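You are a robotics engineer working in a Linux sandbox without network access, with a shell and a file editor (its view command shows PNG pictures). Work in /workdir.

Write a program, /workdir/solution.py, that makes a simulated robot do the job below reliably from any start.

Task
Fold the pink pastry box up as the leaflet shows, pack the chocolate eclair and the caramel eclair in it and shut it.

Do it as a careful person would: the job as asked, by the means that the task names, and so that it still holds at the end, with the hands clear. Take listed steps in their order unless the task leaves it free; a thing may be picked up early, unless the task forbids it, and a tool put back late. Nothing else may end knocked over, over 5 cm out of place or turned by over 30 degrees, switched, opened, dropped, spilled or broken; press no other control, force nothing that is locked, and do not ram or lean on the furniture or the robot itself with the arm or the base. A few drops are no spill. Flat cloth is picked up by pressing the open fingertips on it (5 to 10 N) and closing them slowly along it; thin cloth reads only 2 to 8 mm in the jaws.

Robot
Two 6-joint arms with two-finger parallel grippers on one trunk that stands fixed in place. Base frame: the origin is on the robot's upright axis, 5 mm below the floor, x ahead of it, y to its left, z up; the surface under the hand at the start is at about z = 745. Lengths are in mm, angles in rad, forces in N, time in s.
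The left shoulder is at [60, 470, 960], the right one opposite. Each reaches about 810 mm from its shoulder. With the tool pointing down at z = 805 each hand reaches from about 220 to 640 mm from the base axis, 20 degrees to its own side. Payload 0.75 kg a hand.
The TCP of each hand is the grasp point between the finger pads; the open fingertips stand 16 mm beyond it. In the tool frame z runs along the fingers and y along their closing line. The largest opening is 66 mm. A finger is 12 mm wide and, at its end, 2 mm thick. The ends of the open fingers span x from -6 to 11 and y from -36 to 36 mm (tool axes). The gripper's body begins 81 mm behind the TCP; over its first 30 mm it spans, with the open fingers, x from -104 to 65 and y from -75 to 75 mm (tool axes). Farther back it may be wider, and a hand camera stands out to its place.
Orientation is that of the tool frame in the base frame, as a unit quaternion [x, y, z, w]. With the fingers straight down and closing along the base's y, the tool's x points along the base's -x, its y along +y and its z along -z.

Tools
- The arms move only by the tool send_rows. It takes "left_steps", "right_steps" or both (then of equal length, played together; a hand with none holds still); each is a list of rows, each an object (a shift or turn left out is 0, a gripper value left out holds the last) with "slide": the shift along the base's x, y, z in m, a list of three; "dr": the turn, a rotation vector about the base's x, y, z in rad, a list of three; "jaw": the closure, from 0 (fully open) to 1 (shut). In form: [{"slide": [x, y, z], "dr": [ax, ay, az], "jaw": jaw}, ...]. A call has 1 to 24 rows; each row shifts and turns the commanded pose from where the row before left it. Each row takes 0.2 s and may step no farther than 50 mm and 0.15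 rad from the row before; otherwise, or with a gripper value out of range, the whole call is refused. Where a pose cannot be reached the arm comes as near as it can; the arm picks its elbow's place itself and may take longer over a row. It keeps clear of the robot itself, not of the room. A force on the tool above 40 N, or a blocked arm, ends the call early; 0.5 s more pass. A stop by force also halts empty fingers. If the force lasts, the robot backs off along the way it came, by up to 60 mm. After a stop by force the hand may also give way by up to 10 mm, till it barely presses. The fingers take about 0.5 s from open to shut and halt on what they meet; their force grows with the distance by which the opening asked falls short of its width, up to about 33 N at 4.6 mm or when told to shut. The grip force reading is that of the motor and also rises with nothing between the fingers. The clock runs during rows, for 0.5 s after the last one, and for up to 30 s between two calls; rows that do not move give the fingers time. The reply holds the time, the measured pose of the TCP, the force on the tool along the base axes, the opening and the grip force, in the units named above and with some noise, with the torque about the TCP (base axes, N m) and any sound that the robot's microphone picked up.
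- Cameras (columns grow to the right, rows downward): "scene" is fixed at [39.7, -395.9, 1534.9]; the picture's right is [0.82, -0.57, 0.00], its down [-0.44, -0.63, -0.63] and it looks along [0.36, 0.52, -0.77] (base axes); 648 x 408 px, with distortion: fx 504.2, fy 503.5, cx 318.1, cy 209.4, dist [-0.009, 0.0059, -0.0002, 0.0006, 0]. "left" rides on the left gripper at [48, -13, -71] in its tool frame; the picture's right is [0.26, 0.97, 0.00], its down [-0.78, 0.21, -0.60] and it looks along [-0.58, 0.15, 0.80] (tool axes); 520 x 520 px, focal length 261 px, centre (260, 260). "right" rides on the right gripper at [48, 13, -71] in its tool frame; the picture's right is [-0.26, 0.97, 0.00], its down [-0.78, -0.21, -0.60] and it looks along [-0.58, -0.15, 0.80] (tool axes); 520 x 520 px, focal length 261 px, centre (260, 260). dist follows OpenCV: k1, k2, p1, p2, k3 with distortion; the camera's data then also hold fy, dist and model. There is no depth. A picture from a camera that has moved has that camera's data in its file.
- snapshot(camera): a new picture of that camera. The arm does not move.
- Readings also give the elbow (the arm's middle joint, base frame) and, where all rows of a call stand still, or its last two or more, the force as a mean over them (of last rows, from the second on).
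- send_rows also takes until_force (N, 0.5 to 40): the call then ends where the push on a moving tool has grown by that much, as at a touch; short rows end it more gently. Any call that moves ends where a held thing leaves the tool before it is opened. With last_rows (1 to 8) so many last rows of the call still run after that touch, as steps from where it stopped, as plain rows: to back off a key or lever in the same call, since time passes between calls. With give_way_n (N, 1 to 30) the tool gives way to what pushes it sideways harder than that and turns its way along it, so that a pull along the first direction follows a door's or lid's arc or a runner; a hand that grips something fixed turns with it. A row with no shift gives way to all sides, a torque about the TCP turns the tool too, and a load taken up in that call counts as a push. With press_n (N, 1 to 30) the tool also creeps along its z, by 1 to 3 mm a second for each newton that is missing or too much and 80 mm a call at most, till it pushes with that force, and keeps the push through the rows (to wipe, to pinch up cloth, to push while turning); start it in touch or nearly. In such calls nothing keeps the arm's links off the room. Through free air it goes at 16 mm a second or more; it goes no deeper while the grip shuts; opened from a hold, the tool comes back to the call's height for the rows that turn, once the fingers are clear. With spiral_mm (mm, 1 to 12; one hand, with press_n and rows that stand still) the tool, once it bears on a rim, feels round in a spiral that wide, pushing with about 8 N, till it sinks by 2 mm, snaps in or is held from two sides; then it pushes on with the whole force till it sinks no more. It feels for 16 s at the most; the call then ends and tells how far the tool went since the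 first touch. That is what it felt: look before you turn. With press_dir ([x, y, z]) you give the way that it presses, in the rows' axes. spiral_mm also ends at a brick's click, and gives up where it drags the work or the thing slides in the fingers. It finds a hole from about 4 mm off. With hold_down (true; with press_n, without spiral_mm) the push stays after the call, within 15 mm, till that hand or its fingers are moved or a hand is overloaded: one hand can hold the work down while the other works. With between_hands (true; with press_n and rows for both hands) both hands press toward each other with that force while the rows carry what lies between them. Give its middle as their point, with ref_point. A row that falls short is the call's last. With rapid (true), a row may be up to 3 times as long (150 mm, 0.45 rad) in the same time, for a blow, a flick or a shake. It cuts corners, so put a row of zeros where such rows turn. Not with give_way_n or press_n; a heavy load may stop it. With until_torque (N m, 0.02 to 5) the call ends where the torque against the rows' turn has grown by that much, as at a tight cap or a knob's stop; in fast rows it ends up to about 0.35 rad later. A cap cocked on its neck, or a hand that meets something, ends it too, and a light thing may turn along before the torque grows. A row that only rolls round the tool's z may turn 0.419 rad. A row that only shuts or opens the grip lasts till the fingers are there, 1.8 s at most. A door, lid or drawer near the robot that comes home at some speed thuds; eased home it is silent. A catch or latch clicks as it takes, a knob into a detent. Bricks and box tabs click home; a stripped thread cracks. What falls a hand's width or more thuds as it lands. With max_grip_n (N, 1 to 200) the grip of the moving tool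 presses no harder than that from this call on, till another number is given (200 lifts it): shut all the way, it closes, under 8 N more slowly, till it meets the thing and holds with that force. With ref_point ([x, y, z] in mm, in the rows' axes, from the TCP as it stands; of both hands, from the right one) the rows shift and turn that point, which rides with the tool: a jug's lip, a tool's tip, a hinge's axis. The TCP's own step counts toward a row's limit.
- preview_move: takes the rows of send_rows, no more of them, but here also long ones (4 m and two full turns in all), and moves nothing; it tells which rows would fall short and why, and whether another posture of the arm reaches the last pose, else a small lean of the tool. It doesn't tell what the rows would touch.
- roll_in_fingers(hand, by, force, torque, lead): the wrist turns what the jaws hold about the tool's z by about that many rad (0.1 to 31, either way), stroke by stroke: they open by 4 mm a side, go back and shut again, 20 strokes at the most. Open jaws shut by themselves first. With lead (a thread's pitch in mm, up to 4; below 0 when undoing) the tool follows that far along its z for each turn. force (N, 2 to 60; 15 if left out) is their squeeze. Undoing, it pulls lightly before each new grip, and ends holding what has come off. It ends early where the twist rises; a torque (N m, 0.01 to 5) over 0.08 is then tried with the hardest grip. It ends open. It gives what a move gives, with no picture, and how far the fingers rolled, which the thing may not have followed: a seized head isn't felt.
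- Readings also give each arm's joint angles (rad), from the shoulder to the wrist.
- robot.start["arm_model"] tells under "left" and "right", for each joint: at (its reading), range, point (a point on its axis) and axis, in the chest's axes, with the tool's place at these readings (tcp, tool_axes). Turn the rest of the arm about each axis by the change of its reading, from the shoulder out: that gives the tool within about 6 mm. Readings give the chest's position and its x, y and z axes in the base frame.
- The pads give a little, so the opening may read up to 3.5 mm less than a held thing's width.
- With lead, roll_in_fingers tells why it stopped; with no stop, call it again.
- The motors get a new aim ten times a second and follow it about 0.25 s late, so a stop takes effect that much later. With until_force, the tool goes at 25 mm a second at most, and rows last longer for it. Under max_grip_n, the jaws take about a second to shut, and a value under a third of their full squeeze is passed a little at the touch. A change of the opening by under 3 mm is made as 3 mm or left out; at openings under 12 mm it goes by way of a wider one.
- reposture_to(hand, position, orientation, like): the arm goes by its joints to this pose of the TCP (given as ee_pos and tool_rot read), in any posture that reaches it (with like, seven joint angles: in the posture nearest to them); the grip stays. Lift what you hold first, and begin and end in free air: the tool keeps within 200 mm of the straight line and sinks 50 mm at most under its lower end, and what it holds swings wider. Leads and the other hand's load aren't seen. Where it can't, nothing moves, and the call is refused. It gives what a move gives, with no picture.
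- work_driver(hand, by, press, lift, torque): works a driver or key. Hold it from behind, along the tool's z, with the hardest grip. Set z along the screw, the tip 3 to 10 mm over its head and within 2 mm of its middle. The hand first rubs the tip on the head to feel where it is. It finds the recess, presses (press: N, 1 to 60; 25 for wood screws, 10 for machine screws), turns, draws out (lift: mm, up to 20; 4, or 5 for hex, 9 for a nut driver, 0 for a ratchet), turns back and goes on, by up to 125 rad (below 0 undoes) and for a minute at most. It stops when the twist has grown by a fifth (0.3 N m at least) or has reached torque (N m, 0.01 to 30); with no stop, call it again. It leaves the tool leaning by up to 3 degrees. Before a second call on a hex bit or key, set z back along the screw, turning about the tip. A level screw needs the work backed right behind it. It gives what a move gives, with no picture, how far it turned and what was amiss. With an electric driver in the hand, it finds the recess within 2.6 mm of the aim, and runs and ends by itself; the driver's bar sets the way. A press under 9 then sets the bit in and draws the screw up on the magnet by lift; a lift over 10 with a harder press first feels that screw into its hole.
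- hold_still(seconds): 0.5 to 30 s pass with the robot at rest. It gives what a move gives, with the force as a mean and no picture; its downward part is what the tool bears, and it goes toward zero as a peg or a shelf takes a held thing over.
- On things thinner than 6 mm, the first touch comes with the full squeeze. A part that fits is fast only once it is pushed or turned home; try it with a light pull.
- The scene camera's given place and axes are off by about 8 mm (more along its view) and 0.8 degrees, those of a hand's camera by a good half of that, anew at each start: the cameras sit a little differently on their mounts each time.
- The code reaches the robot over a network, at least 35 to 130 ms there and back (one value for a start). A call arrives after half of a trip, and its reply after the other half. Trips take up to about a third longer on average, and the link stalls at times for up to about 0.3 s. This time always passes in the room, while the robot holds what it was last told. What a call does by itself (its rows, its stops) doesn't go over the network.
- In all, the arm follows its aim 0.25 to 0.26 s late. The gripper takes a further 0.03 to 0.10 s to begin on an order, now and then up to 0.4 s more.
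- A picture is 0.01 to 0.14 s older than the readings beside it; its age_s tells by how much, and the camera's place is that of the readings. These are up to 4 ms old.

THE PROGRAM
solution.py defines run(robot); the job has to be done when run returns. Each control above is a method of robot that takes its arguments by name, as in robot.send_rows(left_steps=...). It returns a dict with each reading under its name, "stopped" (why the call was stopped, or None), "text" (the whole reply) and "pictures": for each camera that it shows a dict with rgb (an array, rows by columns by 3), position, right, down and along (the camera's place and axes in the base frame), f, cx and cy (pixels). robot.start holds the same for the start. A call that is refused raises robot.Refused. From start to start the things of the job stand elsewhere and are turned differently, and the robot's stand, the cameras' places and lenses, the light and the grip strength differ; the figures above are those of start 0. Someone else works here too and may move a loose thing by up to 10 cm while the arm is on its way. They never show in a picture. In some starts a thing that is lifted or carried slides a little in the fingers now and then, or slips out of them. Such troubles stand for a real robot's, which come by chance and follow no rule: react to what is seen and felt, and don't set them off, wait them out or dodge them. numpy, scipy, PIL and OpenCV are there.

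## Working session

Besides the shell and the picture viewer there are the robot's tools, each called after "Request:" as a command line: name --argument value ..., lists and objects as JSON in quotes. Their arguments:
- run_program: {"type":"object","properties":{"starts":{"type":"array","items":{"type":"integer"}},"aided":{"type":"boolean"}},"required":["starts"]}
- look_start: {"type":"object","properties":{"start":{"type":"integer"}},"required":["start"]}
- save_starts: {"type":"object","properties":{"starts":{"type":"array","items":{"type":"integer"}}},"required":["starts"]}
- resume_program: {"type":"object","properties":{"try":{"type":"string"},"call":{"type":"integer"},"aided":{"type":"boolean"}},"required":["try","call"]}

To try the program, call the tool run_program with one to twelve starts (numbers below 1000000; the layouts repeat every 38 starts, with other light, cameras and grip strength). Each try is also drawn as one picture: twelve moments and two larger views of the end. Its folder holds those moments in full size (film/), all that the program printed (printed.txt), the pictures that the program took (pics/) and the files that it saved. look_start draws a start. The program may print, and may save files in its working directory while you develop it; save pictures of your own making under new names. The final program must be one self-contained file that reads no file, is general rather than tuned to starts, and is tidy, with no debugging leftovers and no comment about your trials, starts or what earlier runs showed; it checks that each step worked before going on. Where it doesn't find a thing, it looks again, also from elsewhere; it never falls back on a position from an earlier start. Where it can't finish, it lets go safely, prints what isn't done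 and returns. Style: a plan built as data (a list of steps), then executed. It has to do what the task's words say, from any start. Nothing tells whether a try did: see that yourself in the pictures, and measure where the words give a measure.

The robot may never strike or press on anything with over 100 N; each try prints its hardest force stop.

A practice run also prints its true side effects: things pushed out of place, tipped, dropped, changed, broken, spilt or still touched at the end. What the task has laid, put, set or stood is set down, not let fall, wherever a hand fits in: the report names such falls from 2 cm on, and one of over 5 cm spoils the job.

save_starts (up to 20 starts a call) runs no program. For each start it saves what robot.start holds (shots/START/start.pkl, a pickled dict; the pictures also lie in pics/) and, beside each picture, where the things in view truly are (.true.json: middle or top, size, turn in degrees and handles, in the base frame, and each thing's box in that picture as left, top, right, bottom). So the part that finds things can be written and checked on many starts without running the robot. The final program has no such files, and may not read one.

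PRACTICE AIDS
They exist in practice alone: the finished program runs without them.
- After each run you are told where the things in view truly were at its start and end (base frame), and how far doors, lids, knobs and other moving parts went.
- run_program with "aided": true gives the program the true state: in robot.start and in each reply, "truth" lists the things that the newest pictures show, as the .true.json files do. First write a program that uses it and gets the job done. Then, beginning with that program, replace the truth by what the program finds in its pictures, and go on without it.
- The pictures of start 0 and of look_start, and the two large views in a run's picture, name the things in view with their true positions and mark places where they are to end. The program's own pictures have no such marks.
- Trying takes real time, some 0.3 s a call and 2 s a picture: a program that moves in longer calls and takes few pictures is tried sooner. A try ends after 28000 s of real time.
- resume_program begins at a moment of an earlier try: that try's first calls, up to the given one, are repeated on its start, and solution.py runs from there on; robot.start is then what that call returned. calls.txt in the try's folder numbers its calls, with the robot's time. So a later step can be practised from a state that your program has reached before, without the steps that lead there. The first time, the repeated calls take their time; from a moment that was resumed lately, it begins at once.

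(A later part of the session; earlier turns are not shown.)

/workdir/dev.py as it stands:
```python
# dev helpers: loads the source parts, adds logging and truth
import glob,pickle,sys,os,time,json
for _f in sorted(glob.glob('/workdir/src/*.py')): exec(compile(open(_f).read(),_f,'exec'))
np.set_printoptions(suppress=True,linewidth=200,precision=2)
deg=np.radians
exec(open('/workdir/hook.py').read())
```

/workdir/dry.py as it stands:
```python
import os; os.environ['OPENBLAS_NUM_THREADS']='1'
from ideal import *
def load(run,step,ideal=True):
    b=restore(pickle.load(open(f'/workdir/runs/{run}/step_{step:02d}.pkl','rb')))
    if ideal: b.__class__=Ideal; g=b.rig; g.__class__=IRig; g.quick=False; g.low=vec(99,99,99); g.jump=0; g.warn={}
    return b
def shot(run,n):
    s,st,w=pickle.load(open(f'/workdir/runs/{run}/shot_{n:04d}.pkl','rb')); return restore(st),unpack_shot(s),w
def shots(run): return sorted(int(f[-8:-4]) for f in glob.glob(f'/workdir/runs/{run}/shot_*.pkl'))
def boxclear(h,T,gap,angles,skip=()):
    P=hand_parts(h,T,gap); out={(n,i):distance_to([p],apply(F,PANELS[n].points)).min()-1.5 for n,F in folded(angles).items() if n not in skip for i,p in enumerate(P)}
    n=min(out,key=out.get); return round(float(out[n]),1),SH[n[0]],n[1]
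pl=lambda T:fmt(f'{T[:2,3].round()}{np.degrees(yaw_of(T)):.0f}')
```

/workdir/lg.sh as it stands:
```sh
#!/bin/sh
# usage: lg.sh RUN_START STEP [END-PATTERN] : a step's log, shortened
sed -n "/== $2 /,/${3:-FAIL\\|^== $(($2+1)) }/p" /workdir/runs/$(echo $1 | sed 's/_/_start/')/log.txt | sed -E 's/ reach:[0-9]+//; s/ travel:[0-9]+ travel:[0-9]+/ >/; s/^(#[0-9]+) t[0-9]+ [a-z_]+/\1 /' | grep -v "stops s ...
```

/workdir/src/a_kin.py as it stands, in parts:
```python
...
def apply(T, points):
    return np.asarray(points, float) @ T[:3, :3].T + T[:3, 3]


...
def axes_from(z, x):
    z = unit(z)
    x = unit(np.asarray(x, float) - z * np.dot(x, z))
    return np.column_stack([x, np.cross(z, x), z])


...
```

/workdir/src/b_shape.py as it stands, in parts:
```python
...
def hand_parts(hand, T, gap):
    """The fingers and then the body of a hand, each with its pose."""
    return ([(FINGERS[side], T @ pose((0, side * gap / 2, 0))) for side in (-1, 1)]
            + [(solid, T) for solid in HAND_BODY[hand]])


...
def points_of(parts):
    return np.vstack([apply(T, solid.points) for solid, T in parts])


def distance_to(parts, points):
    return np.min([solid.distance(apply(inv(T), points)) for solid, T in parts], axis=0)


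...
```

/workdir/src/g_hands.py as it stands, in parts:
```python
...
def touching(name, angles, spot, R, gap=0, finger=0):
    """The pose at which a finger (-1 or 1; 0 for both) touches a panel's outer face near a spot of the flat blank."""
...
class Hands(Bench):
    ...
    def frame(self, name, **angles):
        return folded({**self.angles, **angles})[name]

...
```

```bash
cd /workdir && cat src/f_bench.py src/h_arrange.py
```

```text
# ---------------------------------------------------------------- the work bench

MIDDLE = vec(400, 80, 745)
VANTAGES = (((0, 8, 0, 150), (-35, 35, 60, 110), (-10, 45, 140, 150), (10, 35, -80, 110), (10, 25, -140, 80), (60, 15, -40, 170)),
            ((0, 12, -70, 110), (-30, 55, -100, 130), (10, 45, -150, 110), (-40, 30, 10, 90), (10, 40, 80, 90), (-25, 50, 140, 130)))
LOOKOUTS = ((0, 20, -70, 150), (0, 8, 0, 190), (-20, 45, 140, 190))


class Bench:
    """What is known about the table, the box and the robot's own errors, and the looks that keep it up to date."""

    def __init__(self, robot):
        self.robot = robot
        self.rig = Rig(robot)
        self.place = pose(MIDDLE)
        self.angles = dict.fromkeys(NAMES[1:], 0.0)
        self.scene = given_pose(robot.start["pictures"]["scene"])
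        self.surveys = []
        self.shots = []
        self.doubts = {}
        self.sighting = None
        self.table = None
        self.tray = None
        self.eclairs = {}
        self.packed = set()

    @property
    def height(self):
        return self.place[2, 3]

    def shoot(self, camera):
        """A picture with the readings that belong to it."""
        picture = self.robot.snapshot(camera=camera)["pictures"][camera]
        return camera, picture, {hand: (self.rig.joints(hand), self.rig.gap(hand)) for hand in HANDS}

    def develop(self, shot, hide_box=False):
        camera, picture, readings = shot
        parts = [(STAND, np.eye(4))] + [(PANELS[name].solid, self.place @ T) for name, T in folded(self.angles).items() if hide_box]
        for hand, (q, gap) in readings.items():
            T = self.rig.arms[hand].tip(q)
            own = hand_parts(hand, T, gap)
            parts += own[:2] if hand == camera else own + limb_parts(hand, q)
            parts += [(solid, T) for solid in self.rig.loads[hand]]
        return View(picture, self.rig.arms[camera].camera(readings[camera][0]) if camera in HANDS else self.scene, parts)

    def view(self, camera, hide_box=False):
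        return self.develop(self.shoot(camera), hide_box)

    def obstacles(self, hand):
        other = OTHER[hand]
        points = [box_points(self.place, self.angles), points_of(hand_parts(other, self.rig.goal(other), self.rig.gap(other)))]
        points += [apply(T, sheet(ECLAIR, 12) + (0, 0, ECLAIR[2] / 2)) for T in self.eclairs.values()]
        if self.table:
            points += [self.table.fence(self.height), apply(self.tray, sheet(TRAY, 20) + (0, 0, TRAY[2]))]
        return np.vstack(points)

    def travel(self, hand, T, gap=OPEN, later=()):
        self.rig.travel(hand, self.rig.posture(hand, T, later), gap, self.obstacles(hand), self.height)

    def peer(self, hand, target, turn, tilt, roll, distance):
        """Points a hand's camera at a target between the open fingers, from farther back or above where it has to."""
        heading, arm, obstacles = heading_to(hand, target), self.rig.arms[hand], self.obstacles(hand)
        for back in range(0, 300, 20):
            for lean in (tilt, tilt / 2):
                R = rolled_tool(heading + turn * SIDE[hand], lean, roll * SIDE[hand])
                sight = R @ unit(TIP[:3, 3] - arm.mount[:3, 3] + (20, 0, 0))
                tip = target - distance * sight - back * vec(cos(heading), sin(heading), -0.3)
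                T = pose(tip, rot(0.7 * np.cross(sight, unit(target - tip))) @ R)
                if any(q[2] < 2.6 and self.rig.clearance(hand, q, OPEN, obstacles, self.height) > 25 for q in arm.postures(T, 0.1)):
                    self.travel(hand, T)
                    return True
        return False

    def sight_blank(self, view, reach, turn):
        """The flat blank as one camera sees it, or None."""
        play = (15, 0.012 if view.T is self.scene else 0.06)
        sighting = Sighting([view], scan_box([view], self.place, {}, reach, turn), {}, (1e-3, 1e-3, 1e-5), {}, play)
        return sighting if sighting.share() > 0.75 and sighting.matched.sum() > 60 else None

    def find_blank(self):
        for target in MIDDLE + vec((0, 0, 0), (0, 170, 0), (0, -170, 0)):
            for hand in sorted(HANDS, key=lambda hand: self.rig.tip(hand)[1, 3] * SIDE[hand]):
                self.stand_by(hand, target)
            found = [s for s in (self.sight_blank(self.view(camera), 300, np.pi) for camera in ("scene", *HANDS)) if s]
            if found:
                seen = max(found, key=lambda s: s.matched.sum()).seen_at[0]
                self.place = pose((*seen[:2, 3], self.height), rot_z(yaw_of(seen)))
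                return
        raise Failure("the flat box is not to be seen")

    def stand_by(self, hand, target=MIDDLE, aside=250):
        tip = vec(320, 40 + aside * SIDE[hand], 990)
        T = pose(tip, axes_from(target - tip - (0, 0, 500), shoulder(hand) - tip))
        if np.abs(difference(T, self.rig.goal(hand)) * WEIGHTS).max() > 1:
            self.travel(hand, T)

    def survey(self, vantages):
        """Shows the flat blank to both hands' cameras from several sides, and calibrates the arms and cameras by it."""
        shots = []
        for hand in HANDS:
            own = [self.shoot(hand) for vantage in vantages if self.peer(hand, apply(self.place, (0, 45, 0)), *vantage)]
            self.stand_by(hand)
            shots += own + [self.shoot(hand)]
            if not self.surveys:
                self.rig.arms[hand].mount = finger_mount(hand, [picture for _, picture, _ in own])
        shots.append(self.shoot("scene"))
        self.calibrate(self.measure(shots))
        survey = self.calibrate(self.measure(shots))
        if any(sum(record[0] == hand for record in survey[1]) < 3 for hand in HANDS):
            raise Failure("the views of the flat box disagree")
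        self.surveys.append(survey)
        self.shots = shots

    def measure(self, shots):
        """For each shot that shows the blank: the camera, the readings, the blank's pose in that camera and its weight."""
        records = []
        for shot in shots:
            view = self.develop(shot)
            sighting = self.sight_blank(view, 60, 0.16)
            if sighting:
                doubt = sighting.covariance[3:, 3:] + np.diag(np.repeat((0.3, 0.0015), 3)**2)
                records.append((shot[0], shot[2], inv(view.T) @ sighting.seen_at[0], np.linalg.cholesky(np.linalg.inv(doubt)).T))
        return records

    def calibrate(self, records):
        """Fits the joints' offsets, the arms' footing and the blank's places to all surveys so far."""
        surveys = self.surveys + [(self.place, [record for record in records if record[0] in HANDS])]
        limits = np.tile(vec(0.02, 0.008, 0.008, 0.04, 0.025, 0.025, 3, 3, 3, 0.008, 0.008, 0.008), 2)

        def misses(x):
            for arm, own in zip(self.rig.arms.values(), x[:24].reshape(2, 12)):
                arm.offsets, arm.base = own[:6], pose(shoulder(arm.hand)) @ nudge(own[6:]) @ pose(-shoulder(arm.hand))
            out = [x[:24] / limits]
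            for (place, seen), shift in zip(surveys, x[25:].reshape(-1, 3)):
                self.place = slid(pose((*place[:2, 3], x[24]), place[:3, :3]), *shift)
                out += [weight @ difference(inv(self.rig.arms[hand].camera(readings[hand][0]) @ M) @ self.place, np.eye(4))
                        for hand, readings, M, weight in seen]
            return np.concatenate(out)

        start = np.r_[np.zeros(24), self.height, np.zeros(3 * len(surveys))]
        fit = least_squares(misses, least_squares(misses, start, x_scale="jac").x, loss="soft_l1", x_scale="jac", max_nfev=25)
        errors = np.linalg.norm(misses(fit.x)[24:].reshape(-1, 6), axis=1)
        for camera, _, M, _ in records:
            if camera == "scene":
                self.scene = self.place @ inv(M)
        return self.place, [record for error, record in zip(errors[::-1], surveys[-1][1][::-1]) if error < 6]

    def expect(self, doubt, angles):
        """Takes note of where creases should have come to rest, give or take so many degrees."""
        self.angles.update(angles)
        self.doubts.update(dict.fromkeys(angles, doubt))

    def glance(self, spread=4):
        """Updates the box's place and creases from what the cameras see now; tells whether they saw it well."""
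        views = [self.view(camera) for camera in (*HANDS, "scene")]
        seen = Sighting(views, self.place, self.angles, (spread, spread, spread / 100), self.doubts)
        if seen.share() < 0.75:
            moved = Sighting(views, scan_box(views, self.place, self.angles, 120, 0.7), self.angles, (6, 6, 0.06), self.doubts)
            seen = max(seen, moved, key=Sighting.share)
        if seen.share() < 0.55 or max(seen.errors["x"], seen.errors["y"], 100 * seen.errors["turn"]) > 1.5:
            return False
        self.sighting, self.place, self.angles = seen, seen.place, seen.angles
        self.doubts = {name: np.hypot(seen.errors[name], 4) for name in self.doubts}
        return True

    def look(self, *hands, spread=4, anew=False):
        """Looks at the box from where the hands are and then, or at once if anew, from vantages of the named hands in turn."""
        if not anew and self.glance(spread):
            return
        for vantage in LOOKOUTS:
            for hand in hands:
                if OTHER[hand] in hands:
                    self.stand_by(OTHER[hand])
                if self.peer(hand, apply(self.place, (0, 20, 40)), *vantage) and self.glance(spread):
                    return
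            self.doubts = {name: max(doubt, 20) for name, doubt in self.doubts.items()}
        raise Failure("the box does not look as it should")

    def look_at_tray(self):
        """Finds the tray and the eclairs on it from above, about where it was last seen."""
        for roll in (0, -60, 60, 0):
            self.peer(RIGHT, self.tray[:3, 3], 0, 10, roll, 230)
            self.shots.append(self.shoot(RIGHT))
            view, before = self.develop(self.shots[-1], hide_box=True), self.tray
            seen = {kind: find_eclair(view, kind, pose(ON_TRAY) @ before, 130) for kind in KINDS if kind not in self.packed}
            self.eclairs = {kind: T for kind, T in seen.items() if T is not None}
            guesses = [(before, 20), (before, 120)]
            if len(self.eclairs) == 2:
                a, b = (T[:3, 3] - ON_TRAY for T in self.eclairs.values())
                guesses[0] = pose((a + b) / 2, axes_from(UP, a - b)), 20
            found = next((T for T in (find_tray(view, *guess) for guess in guesses) if T is not None), None)
            if found is not None:
                self.tray = found
                if apart(found, before) < 60:
                    return
        raise Failure("the tray is not to be seen")

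    def locate_eclair(self, kind):
        """Looks for an eclair all over the table."""
        middle = pose(ON_TRAY + (430, -150, self.height))
        for aside in ((0, 0, 0), (-60, -180, 0), (60, 150, 0), (-120, 0, 0), (120, -100, 0)):
            self.peer(RIGHT, middle[:3, 3] + aside, 0, 8, 0, 240)
            self.shots += [self.shoot(RIGHT), self.shoot("scene")]
            for shot in self.shots[-2:]:
                found = find_eclair(self.develop(shot, hide_box=True), kind, middle, 300)
                if found is not None:
                    return found
        raise Failure(f"the {kind} eclair is not to be seen")

    def map_table(self):
        """Finds the tray under the eclairs, the table's edges and the leaflet."""
        self.tray = self.locate_eclair("caramel") @ pose(-ON_TRAY, rot_z(np.pi / 2))
        self.look_at_tray()
        for target, roll in (((420, -250), -90), ((330, -380), 0), ((480, -380), -90)):
            if self.peer(RIGHT, vec(*target, self.height), 0, 10, roll, 230):
                self.shots.append(self.shoot(RIGHT))
        self.table = Table((self.develop(shot) for shot in self.shots), self.height,
                           [box_points(self.place, {}), apply(self.tray, sheet(TRAY, 8))])


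# ---------------------------------------------------------------- making room

def outline(*names):
    return EDGE_POINTS[np.isin(EDGE_PANEL, [NAMES.index(name) for name in names])][::6] * (1, 1, 0)


Stage = namedtuple("Stage", "footprint overhead stations")
Stage.__doc__ = "What a stage of the job needs free on the table and above it, and the places (x, y, degrees) that suit both arms."
STAGES = {
    "flat": Stage(outline(*NAMES), vec((-190, 225, 0), (-110, 225, 0)),
                  ((345, 60, -82), (335, 88, -82), (360, 85, -89), (318, 60, -80), (355, 20, -82), (320, 20, -80), (320, -20, -80))),
    "walls": Stage(np.vstack([outline(*(name for name in NAMES if "lid" not in lineage(name))), block((240,), (-60, -20, 20), (0,))]),
                   block((-170, 0, 170), (135,), (0,)),
                   ((395, 50, -90), (395, 95, -92), (400, 135, -94), (395, 0, -88), (378, 50, -90), (378, 0, -90))),
    "wings": Stage(sheet((200, 140), 20), block((-120, 120), (150,), (0,)), ((352, 0, -90),)),
    "lid": Stage(sheet((200, 140), 20), block((-120, 120), (150,), (0,)), ((380, 0, -91), (392, 25, -98))),
}
BALANCE = vec(0, 40, 0)


def off_tray(tray, points):
    return (np.abs(apply(inv(tray), points)[..., :2]) - TRAY[0] / 2).max(-1)


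def shortfall(room, needed):
    return np.maximum(needed - room, 0).max(-1)


class Arranger(Hands):
    """Finds places at which both arms can work on the box, and slides the tray and the blank accordingly."""

    def __init__(self, robot):
        super().__init__(robot)
        self.places = {}
        self.tray_moved = np.zeros(3)

    def misfit(self, stage, place, tray_shift=0):
        """How much room a stage lacks with the box at a place."""
        return (shortfall(off_tray(self.tray, apply(place, stage.footprint) - tray_shift), 15)
                + 2 * shortfall(self.table.clear(apply(place, np.vstack([stage.footprint, stage.overhead]))), 8)
                + shortfall(self.table.inside(apply(place, sheet((130, 70), 200))), 0))

    def choose_places(self):
        """Chooses the box's place for each stage; gives the shift of the tray that makes room for them all."""
        shifts = block(np.arange(-160, 161, 10), np.arange(-260, 101, 10), (0,))
        rim, middles = apply(self.tray, sheet(TRAY, 45)) + shifts[:, None], self.tray[:3, 3] + shifts
        blank, length = apply(self.place, STAGES["flat"].footprint), np.linalg.norm(shifts, axis=1)
        cost = length + 80 * (length > 0) + 20 * (
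            shortfall(self.table.inside(rim), -8) + shortfall(self.table.clear(rim), 10)
            + np.max([shortfall(off_tray(self.tray, blank - part * shifts[:, None]), 8 * part) for part in (0.3, 0.6, 1)], 0)
            + np.maximum(np.linalg.norm((middles - shoulder(RIGHT))[:, :2], axis=1) - 535, 0) + np.maximum(300 - middles[:, 0], 0))
        options = {}
        for name, stage in STAGES.items():
            places = [pose((x, y, self.height), rot_z(np.radians(yaw))) for x, y, yaw in stage.stations]
            options[name] = places, np.array([12 * rank + 20 * self.misfit(stage, T, shifts[:, None]) for rank, T in enumerate(places)])
            cost += options[name][1].min(0)
        self.places = {name: places[costs[:, cost.argmin()].argmin()] for name, (places, costs) in options.items()}
        return shifts[cost.argmin()]

    def can_reach(self, hand, T, gap):
        """Whether a hand gets to a pose with its body clear of the robot's stand and of the leaflet."""
        body = hand_parts(hand, T, gap)[2:]
        return (any(0.55 < q[2] < 2.75 for q in self.rig.arms[hand].postures(T, 0.15)) and STAND.distance(points_of(body)).min() > 10
                and distance_to(body, self.table.fence(self.height)).min(initial=99) > 10)

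    def slide_tray(self, by):
        """Pinches the tray's rim where the fingers stay farthest from the eclairs, and slides it."""
        eclairs = np.vstack([np.zeros((1, 3))] + [apply(T, sheet(ECLAIR, 8)) for T in self.eclairs.values()])
        grips = []
        for quarter, along, tilt, camera in block(range(4), (0, -30, 30), (5, 20, 35, -12), (-1, 1)):
            T = self.tray @ pose(R=rot_z(quarter * np.pi / 2)) @ pose((TRAY[int(quarter) % 2] / 2 - 1, along, 5), tool(180, tilt, (0, camera, 0)))
            room = min(distance_to(hand_parts(RIGHT, T, 26), eclairs).min(), 14)
            grips.append((abs(tilt - 12) + abs(along) / 3 - 5 * room + 10 * T[:3, 0] @ unit(T[:3, 3] - shoulder(RIGHT)), T))
        grip = next((T for _, T in sorted(grips, key=lambda grip: grip[0])
                     if self.can_reach(RIGHT, T, 26) and self.can_reach(RIGHT, pose(by) @ T, 26)), None)
        if grip is None:
            raise Failure("the tray's rim is out of reach")
        end = pose(by) @ grip
        self.travel(RIGHT, pose(45 * UP) @ grip, 26, [grip, end])
        self.rig.trace({RIGHT: [Key(pose(10 * UP) @ grip), Key(grip, None, -2 * UP), Key(grip, 0, -UP)]}, 30)
        self.check_grip(RIGHT, "tray")
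        self.rig.trace({RIGHT: [Key(end, None, -UP)]}, 50)
        self.rig.trace({RIGHT: [Key(end, 20), Key(pose(45 * UP) @ end)]}, 50)
        self.tray = pose(by) @ self.tray

    def move_tray(self, wanted):
        """Slides the tray by what wanted() asks for, until that is next to nothing."""
        for _ in range(3):
            by, before = wanted(), self.tray[:3, 3]
            if np.linalg.norm(by) < 15:
                return
            self.slide_tray(by)
            self.look_at_tray()
            self.tray_moved += self.tray[:3, 3] - before
        raise Failure("the tray does not follow the hand")

    def make_room(self):
        self.look_at_tray()
        self.move_tray(self.choose_places)

    def return_tray(self):
        if np.linalg.norm(self.tray_moved) > 30:
            self.look_at_tray()
            self.clear_way()
            self.move_tray(lambda: -self.tray_moved)

    def clear_way(self):
        """Pushes the shut box along until it is out of the tray's way home."""
        way, R = [pose(-part * self.tray_moved) @ self.tray for part in (0.5, 1)], inward(RIGHT, 40, -UP)
        for _ in range(5):
            need = next((d for d in range(0, 250, 10)
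                         if all(off_tray(T, apply(self.place, sheet((170, 110), 15) - (d, 0, 0))).min() > 10 for T in way)), 250)
            if not need:
                return
            stroke = min(need + 10, 90)
            self.stand_by(LEFT, aside=400)
            self.reach(RIGHT, pose((100, 0, 70), R), 60)
            self.go(RIGHT, *(at((x, 0, z), R) for x, z in ((100, 22), (88 - stroke, 22), (105 - stroke, 25), (105 - stroke, 80))), speed=40)
            self.place = self.place @ pose((-stroke, 0, 0))
            self.look(RIGHT, spread=10, anew=True)
        raise Failure("the box stays in the tray's way")

    def next_stop(self, goal):
        """The end of one stroke on the blank's cheapest way to a place, round the tray and the leaflet."""
        shape, steps, home = (21, 33, 36), vec(20, 20, np.pi / 18), (7, 12, 0)
        origin = goal @ pose(BALANCE)
        points = STAGES["flat"].footprint[::2] - BALANCE
        shifts = block(np.arange(shape[0]) - home[0], np.arange(shape[1]) - home[1], (0,)) * 20
        cost = np.zeros(shape)
        for k in range(shape[2]):
            moved = apply(slid(origin, 0, 0, k * steps[2]), points) + shifts[:, None]
            cost[..., k] = (shortfall(off_tray(self.tray, moved), 15) + shortfall(self.table.clear(moved), 15) + shortfall(moved[..., 0], 160) / 4
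                            + shortfall(self.table.inside(moved.mean(1, keepdims=True)), 70)).reshape(shape[:2]) / 3
        moves = block(*[(-1, 0, 1)] * 3).astype(int)
        lengths, to_go = np.linalg.norm(moves, axis=1), np.full(shape, 1e6)
        for _ in range(50):
            to_go = grey_erosion(to_go, structure=-lengths.reshape(3, 3, 3), mode="wrap") + cost
            to_go[home], to_go[[0, -1]], to_go[:, [0, -1]] = 0, 1e6, 1e6
        cell = (difference(self.place @ pose(BALANCE), origin)[[0, 1, 5]] / steps).round().astype(int) + home
        for _ in range(3):
            cell += moves[(to_go[tuple(((cell + moves) % shape).T)] + 0.99 * lengths).argmin()]
        return slid(origin, *(cell - home) * steps) @ pose(-BALANCE)

    def footholds(self, hand, stop):
        """Spots well inside the blank on which a hand can press all along a stroke, each with the tool's axes."""
        for spot in [(x, 0, 0) for x in range(-150, 151, 50)] + [(0, y, 0) for y in (-50, 60, 110, 160, 200)]:
            ends = [apply(T, spot) for T in (self.place, stop)]
            for tilt, turn in ((30, 0), (42, 0), (15, 0), (25, -50), (5, 0)):
                R = rolled_tool(heading_to(hand, np.mean(ends, 0)) + turn * SIDE[hand], tilt, 0)
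                if all(self.table.inside(p[None])[0] > 15 and self.can_reach(hand, pose(p + 5 * UP, R), 0) for p in ends):
                    yield vec(*spot), R
                    break

    def slide_blank(self):
        """Drags the flat blank under pressing fingertips: two of them steer it, one only draws it nearer."""
        for _ in range(16):
            off = difference(self.places["flat"], self.place)
            if np.linalg.norm(off[:2]) < 9 and abs(off[5]) < 0.045:
                return
            stop = self.next_stop(self.places["flat"])
            holds = {hand: list(self.footholds(hand, stop)) for hand in HANDS}
            choices = [(200 + np.linalg.norm(hold[0] - BALANCE), {hand: hold}) for hand in HANDS for hold in holds[hand]]
            choices += [(np.linalg.norm((a[0] + b[0]) / 2 - BALANCE) - min(np.linalg.norm(a[0] - b[0]), 220), {LEFT: a, RIGHT: b})
                        for a in holds[LEFT] for b in holds[RIGHT] if min(T[1, :3] @ (a[0] - b[0]) for T in (self.place, stop)) > 90]
            way = [blend(self.place, stop, t) for t in (0, 0.4, 0.8, 1.15)]
            for _, choice in sorted(choices, key=lambda c: c[0]):
                tracks = {hand: [resting_on(*apply(T, spot + CARD * UP), R) for T in way] for hand, (spot, R) in choice.items()}
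                if len(tracks) == 1 or all(hands_apart(*(hand_parts(hand, tracks[hand][i], 0) for hand in HANDS)) > 25 for i in (0, -1)):
                    break
            else:
                raise Failure("the flat box is out of reach")
            for hand in HANDS:
                self.stand_by(hand)
            for hand, poses in tracks.items():
                self.travel(hand, pose(15 * UP) @ poses[0], 0, poses)
            self.rig.trace({hand: [Key(poses[0]), *(Key(T, None, -6 * UP) for T in poses), Key(poses[-1]), Key(pose(30 * UP) @ poses[-1])]
                            for hand, poses in tracks.items()}, 50)
            self.rig.trace({hand: [Key(poses[-1] @ pose((0, 0, -120)), OPEN)] for hand, poses in tracks.items()}, 120)
            self.place = stop
            self.look(*HANDS, spread=15)
        raise Failure("the flat box does not follow the hands")
```

```bash
cd /workdir && cat src/b_tbox.py; cat ideal.py; ./lg.sh 061_38 20; ./lg.sh 061_70 20
```

```text
# ---------------------------------------------------------------- the box
# Box frame: the origin is under the floor's middle, x runs to the right, y toward the lid and z up.

CARD = 3.0


class Panel:
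    """A convex piece of the blank, given as it lies flat, and the crease that joins it to its parent."""

    def __init__(self, parent, crease, outline):
        self.parent = parent
        self.outline = np.array(outline, float)
        self.pivot = vec(*crease, CARD / 2)
        self.axis = np.cross(unit((*crease, 0)), (0, 0, 1)) if parent else None
        self.solid = Solid(np.vstack([np.c_[self.outline, np.full(len(outline), z)] for z in (0, CARD)]))
        low, high = self.outline.min(0), self.outline.max(0)
        grid = block(np.arange(low[0] + 4, high[0], 9), np.arange(low[1] + 4, high[1], 9), (CARD / 2,))
        rim = np.vstack([np.linspace(a, b, 2 + int(np.linalg.norm(a - b) / 5)) for a, b in zip(self.outline, np.roll(self.outline, 1, 0))])
        self.points = np.vstack([grid[self.solid.distance(grid) < 0], np.c_[rim, np.full(len(rim), CARD / 2)]])


def mirrored(half):
    return half + [(-x, y) for x, y in reversed(half)]


PANELS = {
    "floor": Panel(None, (0, 0), mirrored([(83.2, -51.5), (83.2, 51.5)])),
    "front": Panel("floor", (0, -51.5), mirrored([(80, -106.5), (80, -51.5)])),
    "back": Panel("floor", (0, 51.5), mirrored([(80, 51.5), (80, 106.5)])),
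    "lid": Panel("back", (0, 106.5), mirrored([(71.9, 106.5), (71.9, 206.1)])),
    "flap": Panel("lid", (0, 206.1), mirrored([(67.3, 206.1), (67.2, 233.7), (65.4, 241.4), (60.8, 248), (54.5, 252.4), (46.5, 254.5)])),
}
PANELS.update({
    f"{hand} {name}": Panel(parent.format(hand), vec(-SIDE[hand] * crease, 0), np.array(outline) * (-SIDE[hand], 1))
    for hand in HANDS for name, parent, crease, outline in (
        ("front ear", "front", 80, [(80, -104.5), (102, -103.1), (127.3, -88.7), (127.3, -58.9), (122.4, -54.6), (80, -55)]),
        ("back ear", "back", 80, [(80, 55), (122.4, 54.6), (127.3, 58.9), (127.3, 88.7), (102, 103.1), (80, 104.5)]),
        ("outer", "floor", 83.2, [(83.2, -53), (138.3, -53), (138.3, 53), (83.2, 53)]),
        ("top", "{} outer", 138.3, [(138.3, -49), (145.1, -48.7), (145.1, 48.7), (138.3, 49)]),
        ("inner", "{} top", 145.1, [(145.1, -48.7), (198.1, -46), (198.1, 46), (145.1, 48.7)]),
        ("wing", "lid", 71.9, [(71.9, 108.8), (83.6, 112.1), (94.1, 119), (106.5, 132.7), (117.8, 151.3), (117.7, 183.4), (71.9, 199.5)]))})


def folded(angles):
    """Each panel's pose in the box frame, for crease angles in degrees."""
    frames = {"floor": np.eye(4)}
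    for name, panel in PANELS.items():
        if panel.parent:
            R = rot(panel.axis * np.radians(angles.get(name, 0)))
            frames[name] = frames[panel.parent] @ pose(panel.pivot - R @ panel.pivot, R)
    return frames


def box_points(place, angles):
    return np.vstack([apply(place @ T, PANELS[name].points) for name, T in folded(angles).items()])
# kinematic dry run without robot or vision
from dev import *
class IRig(Rig):
    quick=True
    def joints(s,h): return s.aim[h] if h in s.aim else Rig.joints(s,h)
    def gap(s,h): return 30 if s.loads[h] else s.opening[h]
    def anchor(s,*a): pass
    def grip(s,h,g,n): s.opening[h]=g
    def wait(s,t): pass
    def play(s,paths):
        n=len(next(iter(paths.values())))
        for i in range(n):
            for h,p in paths.items():
                s.jump=max(s.jump,np.abs(p[i][0]-s.aim[h]).max()); s.aim[h],s.opening[h],s.force[h]=p[i]
            if i%3==0 or i==n-1:
                P={h:hand_parts(h,s.goal(h),s.opening[h]) for h in HANDS}; body=np.vstack([points_of(P[h][2:]) for h in paths])
                c=vec(99 if s.quick else hands_apart(*P.values()),STAND.distance(body).min(),body[:,2].min()-735)
                if c.min()<5 and not s.quick:
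                    import traceback; w=' '.join(f'{f.name}:{f.lineno}' for f in traceback.extract_stack()[-7:-1] if f.name not in('go','together','trace','<module>','travel','swing','reach'))
                    s.warn[w]=np.minimum(s.warn.get(w,99),c).round()
                s.low=np.minimum(s.low,c)
    def travel(s,h,q,gap,*a):
        if not s.quick: return Rig.travel(s,h,q,gap,*a)
        s.aim[h]=q; s.play({h:[(q,gap,np.zeros(3))]})
START=pickle.load(open('/workdir/shots/36/start.pkl','rb'))
def spot(x,y,a): return pose((x,y,735),rot_z(deg(a)))
class Ideal(Packer):
    def __init__(s,place,angles={},quick=True,**places):
        R=type('R',(),{'start':START}); super().__init__(R); g=s.rig=IRig(R); g.quick=True; g.low=vec(99,99,99); g.jump=0; g.warn={}
        s.place=place; s.angles.update(angles); s.places={**dict.fromkeys(('walls','packing','wings','lid'),place),**places}
        for h in HANDS: s.stand_by(h)
        g.quick=quick
    def glance(s,*a,**k): return True
    def peer(s,*a): return s.rig.quick or super().peer(*a)
    def check_grip(s,*a): pass
UPB={'back':85,'lid':-24}; ERECT={**UPB,'back':89,'front':89,**{f'{h} {n}':90 for h in HANDS for n in('front ear','back ear','outer','top','inner')}}
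def walls(b):
    b.raise_front(); b.fold_ear(RIGHT,'back'); b.fold_ear(RIGHT,'front'); b.fold_ear(LEFT,'front'); b.fold_ear(LEFT,'back'); b.angles['back']=75; b.straighten_back(LEFT); b.fold_side(LEFT); b.fold_side(RIGHT)
def wings(b): b.fold_wing(LEFT); b.fold_wing(RIGHT); b.let_go(RIGHT)
def lid(b): b.fold_flap(); b.swing_lid(); b.press_lid()
PH={'back':(lambda b:b.raise_back(),{}),'walls':(walls,UPB),'wings':(wings,ERECT),'lid':(lid,{**ERECT,'left wing':100,'right wing':100,'lid':-10})}
if __name__=='__main__':
    for n,p in(('back',(350,100,-80)),('walls',(395,50,-90)),('wings',(352,0,-90)),('lid',(378,0,-90))):
        b=Ideal(spot(*p),PH[n][1],False,walls=spot(395,50,-90)); t=time.time()
        try: PH[n][0](b)
        except Failure as e: import traceback; print(e,[f'{f.name}:{f.lineno}' for f in traceback.extract_tb(e.__traceback__)][1:-2])
        pr(n,b.rig.low,round(b.rig.jump,2),round(time.time()-t),b.rig.warn)
== 20 lower the lid call 495 t872 at [382 -2]-90
#496 :297 > | r[5 84 186] e[0.1 -0.3 -2.4] F[-0 2 2] g53.6
#497 :298 | r[5 57 143] e[-0.3 1.6 0.7] F[4 -7 3] g53.6 flap=100
#498 :299 | l[-46 46 113] e[1.6 1.8 0.7] F[3 7 -3] g5.3 r[6 33 141] e[0.9 1.1 0.3] F[-3 7 -0] g53.6 lid=4
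#499 :301 let_go:150 | l[-108 29 110] e[2.3 1.5 -0.9] F[3 5 -5] g65.7 box[384 -5 -92 0] d[3 2] lw=104
#500 :302 | l[-158 -18 150] e[1.6 2.1 -0.1] F[2 5 -4] g65.7
look#503 swing_lid:303 0s sh0.78 n321 moved[2 3]-1 err[-1 1]1 rt=90/83 ri=90/96
#504 :305 | r[5 16 127] e[0.1 -1.2 1.9] F[-3 5 0] g45.6 B=91 lid=16 flap=112
#505 :305 | r[6 -1 116] e[0.6 -1.7 1.7] F[-3 5 0] g45.2 lid=28
#506 :305 | r[5 -13 101] e[-0.1 -0.6 2] F[-3 4 -0] g45.2 lid=42 flap=115
#507 :305 | r[4 -20 86] e[-1 -1.5 -1.1] F[1 -1 6] g45.6 lid=55
#508 :305 | r[5 -23 77] e[-0.5 -1.1 -1.3] F[-3 1 5] g45.6 lid=63 flap=112
#509 :305 | r[4 -25 73] e[-1.4 -0.8 4.6] F[4 -1 5] g44.5 box[388 -5 -92 0] d[1 3] lid=67 flap=110
#509 swing_lid:305 stopped : stopped in row 2 (right hand): the held thing left the tool; the commanded pose is now the measured one
#509 swing_lid:305 stopped in row 2 (right hand) : the held thing left the tool; the commanded pose is now the measured one
#510 :309 | l[-163 -23 149] e[-1.8 1.1 -0.8] F[2 3 -3] g65.7 r[3 -28 123] e[-0.2 0.7 0.4] F[-4 3 -3] g44.8 box[394 -5 -92 0] d[0 9] lid=44 flap=78
look#513 swing_lid:311 look:170 1s sh0.79 n304 moved[-1 10]-0 err[-1 1]1 rt=90/83 ri=90/96
FAIL Failure('the lid crease stands at 45 degrees') ['swing_lid:312', 'require:10']
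== 20 lower the lid call 478 t884 at [379 -0]-90
#479 :297 > | r[7 88 189] e[2 1.9 1.3] F[-0 2 3] g53.8
#480 :298 | r[8 57 144] e[3.4 1.1 1] F[4 -7 3] g53.8 flap=99
#481 :299 | l[-47 46 112] e[-2.4 -0.3 -1.4] F[2 6 -4] g5.3 r[8 33 141] e[3 1 0.4] F[-4 8 0] g53.8 lid=4
#482 :301 let_go:150 | l[-112 26 111] e[-2.1 -0.8 0.1] F[3 4 -4] g65.9 box[386 -2 -91 0] d[2 7] lw=104
#483 :302 | l[-162 -20 149] e[-1.8 -0.4 -0.5] F[3 5 -4] g65.9
look#486 swing_lid:303 0s sh0.81 n335 moved[1 3]-1 err[-1 -5]-0 rt=90/80 ri=90/99
#487 :305 | l[-163 -26 148] e[-2.8 -1 -1.5] F[2 5 -4] g65.9 r[7 17 130] e[1.7 -0.6 4.9] F[-4 6 1] g43.5 lid=14 flap=109
#488 :305 | r[6 -1 117] e[1.3 -1.6 3.3] F[-5 5 2] g43.5 lid=30
#489 :305 | r[6 -15 101] e[0.9 -2.2 2.2] F[-4 5 0] g43.8 lid=45
#490 :305 | r[6 -21 88] e[1.2 -2.3 0.9] F[-1 -0 6] g44.0 lid=56
#491 :305 | r[6 -24 79] e[1.1 -1.4 0.2] F[-1 1 6] g43.8 box[390 -2 -91 0] d[0 9] lid=64
#492 :305 | r[5 -24 73] e[0.1 0.3 4.7] F[0 -0 8] g45.1 box[392 -1 -91 0] d[-1 11] lid=69
#493 :309 | r[8 -28 117] e[2.8 -0.4 -1.1] F[-4 4 -4] g45.9 lid=66 flap=103
look#496 swing_lid:311 look:170 0s sh0.76 n227 moved[-0 6]-0 err[-1 -5]-0 rt=90/80 ri=90/99
== 21 press the lid shut call 497 t910 at [387 -1]-91
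```

```bash
cd /workdir && cat > t1.py <<'E'
from dry import *
b=load('061_start38',20)
def slanted(slant): return axes_from((-cos(38), -sin(38) * cos(slant), sin(38) * sin(slant)), (-1, 0, 0))
def astride(lid, flap, out, slant, gap):
    R = slanted(slant)
    return b.frame("lid", lid=lid) @ touching("flap", {"flap": flap}, (5, 206.1 + out), R, gap, np.sign(R[2, 1]))
def push(lid,slant,gap,v=61):
    R=slanted(slant)
    return b.frame("lid", lid=lid) @ touching("lid", {}, (5, 106.5+v), R, gap, -np.sign(R[1, 1]))
def show(T,gap,lid):
    P=hand_parts(RIGHT,T,gap); o=[]
    for i,s in enumerate((-1,1)):
        p=apply(T,(0,s*gap/2,0)); o+=[p.round(1),'lidfr',apply(inv(b.frame('lid',lid=lid)),p).round(1),'wall',round(distance_to([P[i]],apply(b.frame('front'),PANELS['front'].points)).min()-1.5,1)]
    pr(lid,*o,'low',points_of(P[2:])[:,2].min().round(),T[:3,1].round(2))
for lid in(55,60,62,64,66,70): show(astride(lid,114,35,36,45),45,lid)
print()
for lid,sl,g in((64,36,45),(68,48,46),(73,62,48),(79,76,52),(85,86,56),(90,92,56)): show(push(lid,sl,g),g,lid)
for lid,fl,sl,g in((45,63,10,60),(45,78,18,58),(45,90,24,54),(45,100,28,52),(45,114,36,45)): show(astride(lid,fl,35,sl,g),g,lid)
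E
python t1.py; ./lg.sh 061_53 14 | head -30
```

```text
55 [5 -40.2 79.9] lidfr [5 195.1 34.9] wall 19.3 [5 2.3 94.6] lidfr [5 168.6 -1.5] wall 59.5 low 52.0 [0 0.95 0.33]
60 [5 -41.9 71.9] lidfr [5 195.1 34.9] wall 11.0 [5 -0.8 90.2] lidfr [5 168.6 -1.5] wall 56.9 low 44.0 [0 0.91 0.41]
62 [5 -42.4 68.6] lidfr [5 195.1 34.9] wall 7.8 [5 -2 88.3] lidfr [5 168.6 -1.5] wall 55.7 low 41.0 [0 0.9 0.44]
64 [5 -42.8 65.3] lidfr [5 195.1 34.9] wall 4.5 [5 -3 86.4] lidfr [5 168.6 -1.5] wall 54.4 low 38.0 [0 0.88 0.47]
66 [5 -43 62] lidfr [5 195.1 34.9] wall 1.2 [5 -4.1 84.5] lidfr [5 168.6 -1.5] wall 52.9 low 35.0 [0 0.87 0.5]
70 [5 -43.2 55.4] lidfr [5 195.1 34.9] wall -5.1 [5 -5.9 80.6] lidfr [5 168.6 -1.5] wall 49.7 low 29.0 [0 0.83 0.56]

64 [5 -41.4 65.6] lidfr [5 194 34] wall 4.9 [5 -1.6 86.7] lidfr [5 167.5 -2.4] wall 55.8 low 38.0 [0 0.88 0.47]
68 [5 -46.6 67.8] lidfr [5 201.7 27.8] wall 6.1 [5 -3.4 83.5] lidfr [5 167.5 -3] wall 51.6 low 40.0 [-0 0.94 0.34]
73 [5 -52.5 70] lidfr [5 209.9 19] wall 7.4 [5 -5.4 79.2] lidfr [5 167.5 -3.6] wall 46.3 low 43.0 [-0 0.98 0.19]
79 [5 -59.3 70.7] lidfr [5 218 8.7] wall 8.5 [5 -7.4 73.4] lidfr [5 167.5 -3.9] wall 41.5 low 44.0 [0 1 0.05]
85 [5 -64.8 68.2] lidfr [5 223.4 -0.1] wall 11.4 [5 -8.8 67.3] lidfr [5 167.5 -4] wall 38.6 low 41.0 [0 1 -0.02]
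90 [5 -65.5 64] lidfr [5 223.5 -6] wall 12.0 [5 -9.5 62.1] lidfr [5 167.5 -4.1] wall 37.6 low 36.0 [0 1 -0.03]
45 [5 -54 121.7] lidfr [5 227.2 30] wall 57.4 [5 -4.9 156.1] lidfr [5 216.8 -29.1] wall 88.7 low 100.0 [-0 0.82 0.57]
45 [5 -51.3 112.5] lidfr [5 218.7 34.6] wall 48.3 [5 0.4 138.8] lidfr [5 200.8 -20.6] wall 77.7 low 88.0 [0 0.89 0.45]
45 [5 -47.3 105.8] lidfr [5 211.2 36.5] wall 42.0 [5 3.1 125.2] lidfr [5 189.3 -12.8] wall 70.0 low 80.0 [0 0.93 0.36]
45 [5 -42.8 100.9] lidfr [5 204.6 36.8] wall 38.0 [5 6.9 116.1] lidfr [5 180.2 -9.1] wall 67.7 low 74.0 [0 0.96 0.29]
45 [5 -34.8 95.5] lidfr [5 195.1 34.9] wall 35.4 [5 9.7 102.6] lidfr [5 168.6 -1.5] wall 62.3 low 68.0 [0 0.99 0.16]
== 14 fold and lock the right side call 296 t535 at [402 93]-89
#297 :217 steady:143 hold_front:99 > | l[-16 -50 76] e[-1.5 1.8 -1.2] F[2 0 2] g24.2
#298 :217 steady:143 hold_front:100 | l[-14 -50 35] e[0.8 1.3 3.2] F[-5 -6 9] g2.1 r[25 -51 34] e[0.5 4.3 1.7] F[4 -3 15] g2.1 lt=87 li=92
#299 :217 steady:143 hold_front:102 check_grip:81 |
#300 :217 steady:143 hold_front:103 |
#301 :217 steady:143 hold_front:104 | l[-14 -50 35] e[0.9 1.8 3.2] F[-7 -5 23] g2.1
#302 :217 steady:144 let_go:142 | r[26 -51 33] e[1.3 3.7 1] F[-3 4 -4] g24.4 rfe=74
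#303 :217 steady:144 let_go:143 | r[27 -52 74] e[2.6 3.4 -3.4] F[-6 5 -5] g24.4 box[398 95 -89 0] d[-2 -4]
#304 :217 steady:146 look:176 peer:72 > | r[14 -44 173] e[1.7 1.2 -1.2] F[13 -6 -1] g65.8
look#307 fold_side:217 steady:146 look:176 0s sh0.88 n327 moved[1 2]-0 err[3 6]-0
#308 :218 raise_side:202 pry:23 > | r[174 -23 75] e[0.3 1.1 -2.3] F[-7 6 -2] g65.8
look#311 fold_side:218 raise_side:202 pry:24 look:170 0s sh0.83 n184 moved[-0 -0]0 err[3 6]-0
#312 :218 raise_side:202 pry:25 > | r[175 -23 27] e[1.4 1.5 -0] F[-2 1 2] g65.8
#313 :218 raise_side:202 pry:26 | r[174 -24 8] e[3.1 0.4 0.8] F[11 -8 12] g66.0
#314 :218 raise_side:202 pry:28 | r[165 -25 8] e[-0.8 -0.8 -0] F[14 -6 6] g66.0
#315 :218 raise_side:202 pry:29 | r[165 -25 13] e[-0.5 -0.9 -2.9] F[9 -0 -5] g66.0 ro=3
#316 :218 raise_side:202 pry:32 | r[174 -24 10] e[-0.2 0.1 -2.3] F[-7 6 -3] g65.8 ro=1
#317 :218 raise_side:203 | r[176 -23 18] e[0.9 0.8 -2.5] F[-4 6 -3] g65.8
#318 :218 raise_side:204 | r[175 -22 15] e[2 2.2 1.2] F[8 -5 12] g65.8
#319 :218 raise_side:206 | r[167 -25 15] e[-0.7 -1.5 0.1] F[11 -6 5] g66.0
#320 :218 raise_side:207 | r[166 -24 22] e[-1 -0.4 -1] F[4 1 -3] g66.0 ro=3 rt=2
#321 :218 raise_side:209 | r[151 -24 67] e[2.2 -0 -1.9] F[7 -5 2] g58.5 lt=90 li=90 ri=12 ro=16 rt=14
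#322 :218 raise_side:210 | r[59 -25 96] e[1.3 -2 -3.4] F[6 -5 3] g50.2 box[400 97 -88 0] d[-5 -4] ri=-1 ro=3 rt=43
#323 :219 | r[46 -23 83] e[3.1 -2.7 -7.9] F[6 -3 3] g39.8
#324 :220 | r[47 -17 72] e[2.7 -1.8 -5.3] F[10 -5 -0] g0.0
#325 :221 | r[76 -15 65] e[2.3 -1.7 -6.7] F[-10 6 -3] g59.8
#326 :222 | r[79 -14 21] e[5.6 0.9 -5.3] F[9 -4 1] g34.6
#327 :223 | r[79 -12 12] e[3.6 3.2 -2.3] F[2 -2 2] g23.7 rfe=76
#328 :225 | r[81 -13 13] e[2.2 1.6 -3.1] F[6 -3 0] g2.1 rfe=87
#329 :227 check_grip:81 |
```

```bash
cd /workdir && cat > trk.py <<'E'
# usage: trk.py RUN STEPS KEYS : history of true angles per start in these steps
import sys,re,glob
steps=[int(s) for s in sys.argv[2].split(',')]; keys=sys.argv[3].split(',')
for d in sorted(glob.glob(f'/workdir/runs/{sys.argv[1]}_*')):
    o=d.split('start')[-1]+':'; cur=-1; val={}
    for l in open(d+'/log.txt'):
        if l.startswith('=='):
            cur=int(l.split()[1])
            if cur in steps: o+=f' |{cur}|'
        elif l.startswith('#'):
            for k,v in re.findall(r' (\w+)=(-?\d+)',l):
                if k in keys and cur in steps: o+=f' {k}{v}'
        elif l.startswith('FAIL') and cur in steps: o+=' FAIL'
    print(o)
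E
python trk.py 061 8,9,10,11,12,13,14 rbe,rfe,lfe,lbe,B
```

```text
38: |8| B70 rbe132 rbe74 |9| rfe158 lfe11 rfe91 |10| rfe86 lfe16 lfe150 lfe86 |11| B65 lbe143 lbe82 |12| B93 B86 |13| lfe90 B84 lbe90 B87 |14| rfe84 rfe82 rfe90 rbe90 B89
39:
40: |8| B76 rbe134 lfe10 rbe76 |9| rfe152 rfe87 |10| rfe81 lfe15 lfe153 lfe88 |11| B69 lbe141 lbe81 |12| B93 rfe78 B90 |13| B85 lbe90 lfe90 B88 |14| rfe73 rfe76 rfe88 FAIL FAIL
41: |8| lfe8 B71 rbe131 lfe11 rbe75 |9| rfe155 rfe89 |10| rfe81 lfe15 lfe152 lfe87 |11| B66 lbe142 lbe81 |12| B93 B87 |13| B84 lbe90 lfe90 B88 |14| rfe77 rbe90 rfe90
53: |8| B71 rbe132 lfe10 rbe75 |9| rfe149 rfe85 |10| rfe80 lfe15 lfe156 lfe89 |11| lbe141 B65 lbe80 |12| B93 B87 rfe78 |13| lbe90 B83 B88 |14| rfe74 rfe76 rfe87 FAIL rfe89 FAIL
57: |8| B69 lfe8 rbe134 rbe76 |9| rfe153 rfe88 |10| rfe84 lfe15 lfe156 lfe90 |11| lbe143 B66 lbe82 |12| B93 B86 |13| lbe90 B83 B86 B88 |14| rfe80 rbe90 rfe90
58:
66: |8| B73 rbe128 lfe11 rbe72 |9| rfe163 lfe14 rfe165 rfe94 |10| lfe17 lfe151 lfe87 |11| B68 lbe141 lbe81 rfe92 |12| B93 B88 |13| B84 lbe90 lfe90 rfe90 B88 |14| rfe86 rbe90 rfe90
68: |8| B72 lfe9 rbe125 rbe71 |9| rfe155 rfe89 |10| rfe86 lfe15 lfe153 lfe88 |11| lbe141 B66 lbe80 |12| B93 B88 |13| lbe90 B84 lfe90 B88 |14| rfe84 rbe90 rfe90
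70: |8| rbe125 B72 lfe10 rbe71 |9| rfe157 rfe90 |10| lfe15 lfe149 lfe151 lfe86 |11| lbe141 B65 lbe81 |12| B93 B87 |13| rfe88 lbe90 B83 lfe90 B88 |14| rbe90
71: |8| B74 rbe133 lfe10 rbe76 |9| rfe147 rfe84 |10| rfe80 lfe15 lfe152 lfe87 |11| lbe142 B66 lbe81 |12| B93 B88 |13| rfe78 lbe90 B85 lfe90 B88 |14| rbe90 rfe90
75: |8| lfe10 B72 rbe131 rbe74 |9| rfe152 rfe87 |10| rfe82 lfe15 lfe152 lfe88 |11| lbe143 B65 lbe82 |12| B93 B88 |13| rfe80 lfe90 lbe90 B85 B87 |14| rfe78 rfe90 rbe90 B89
```

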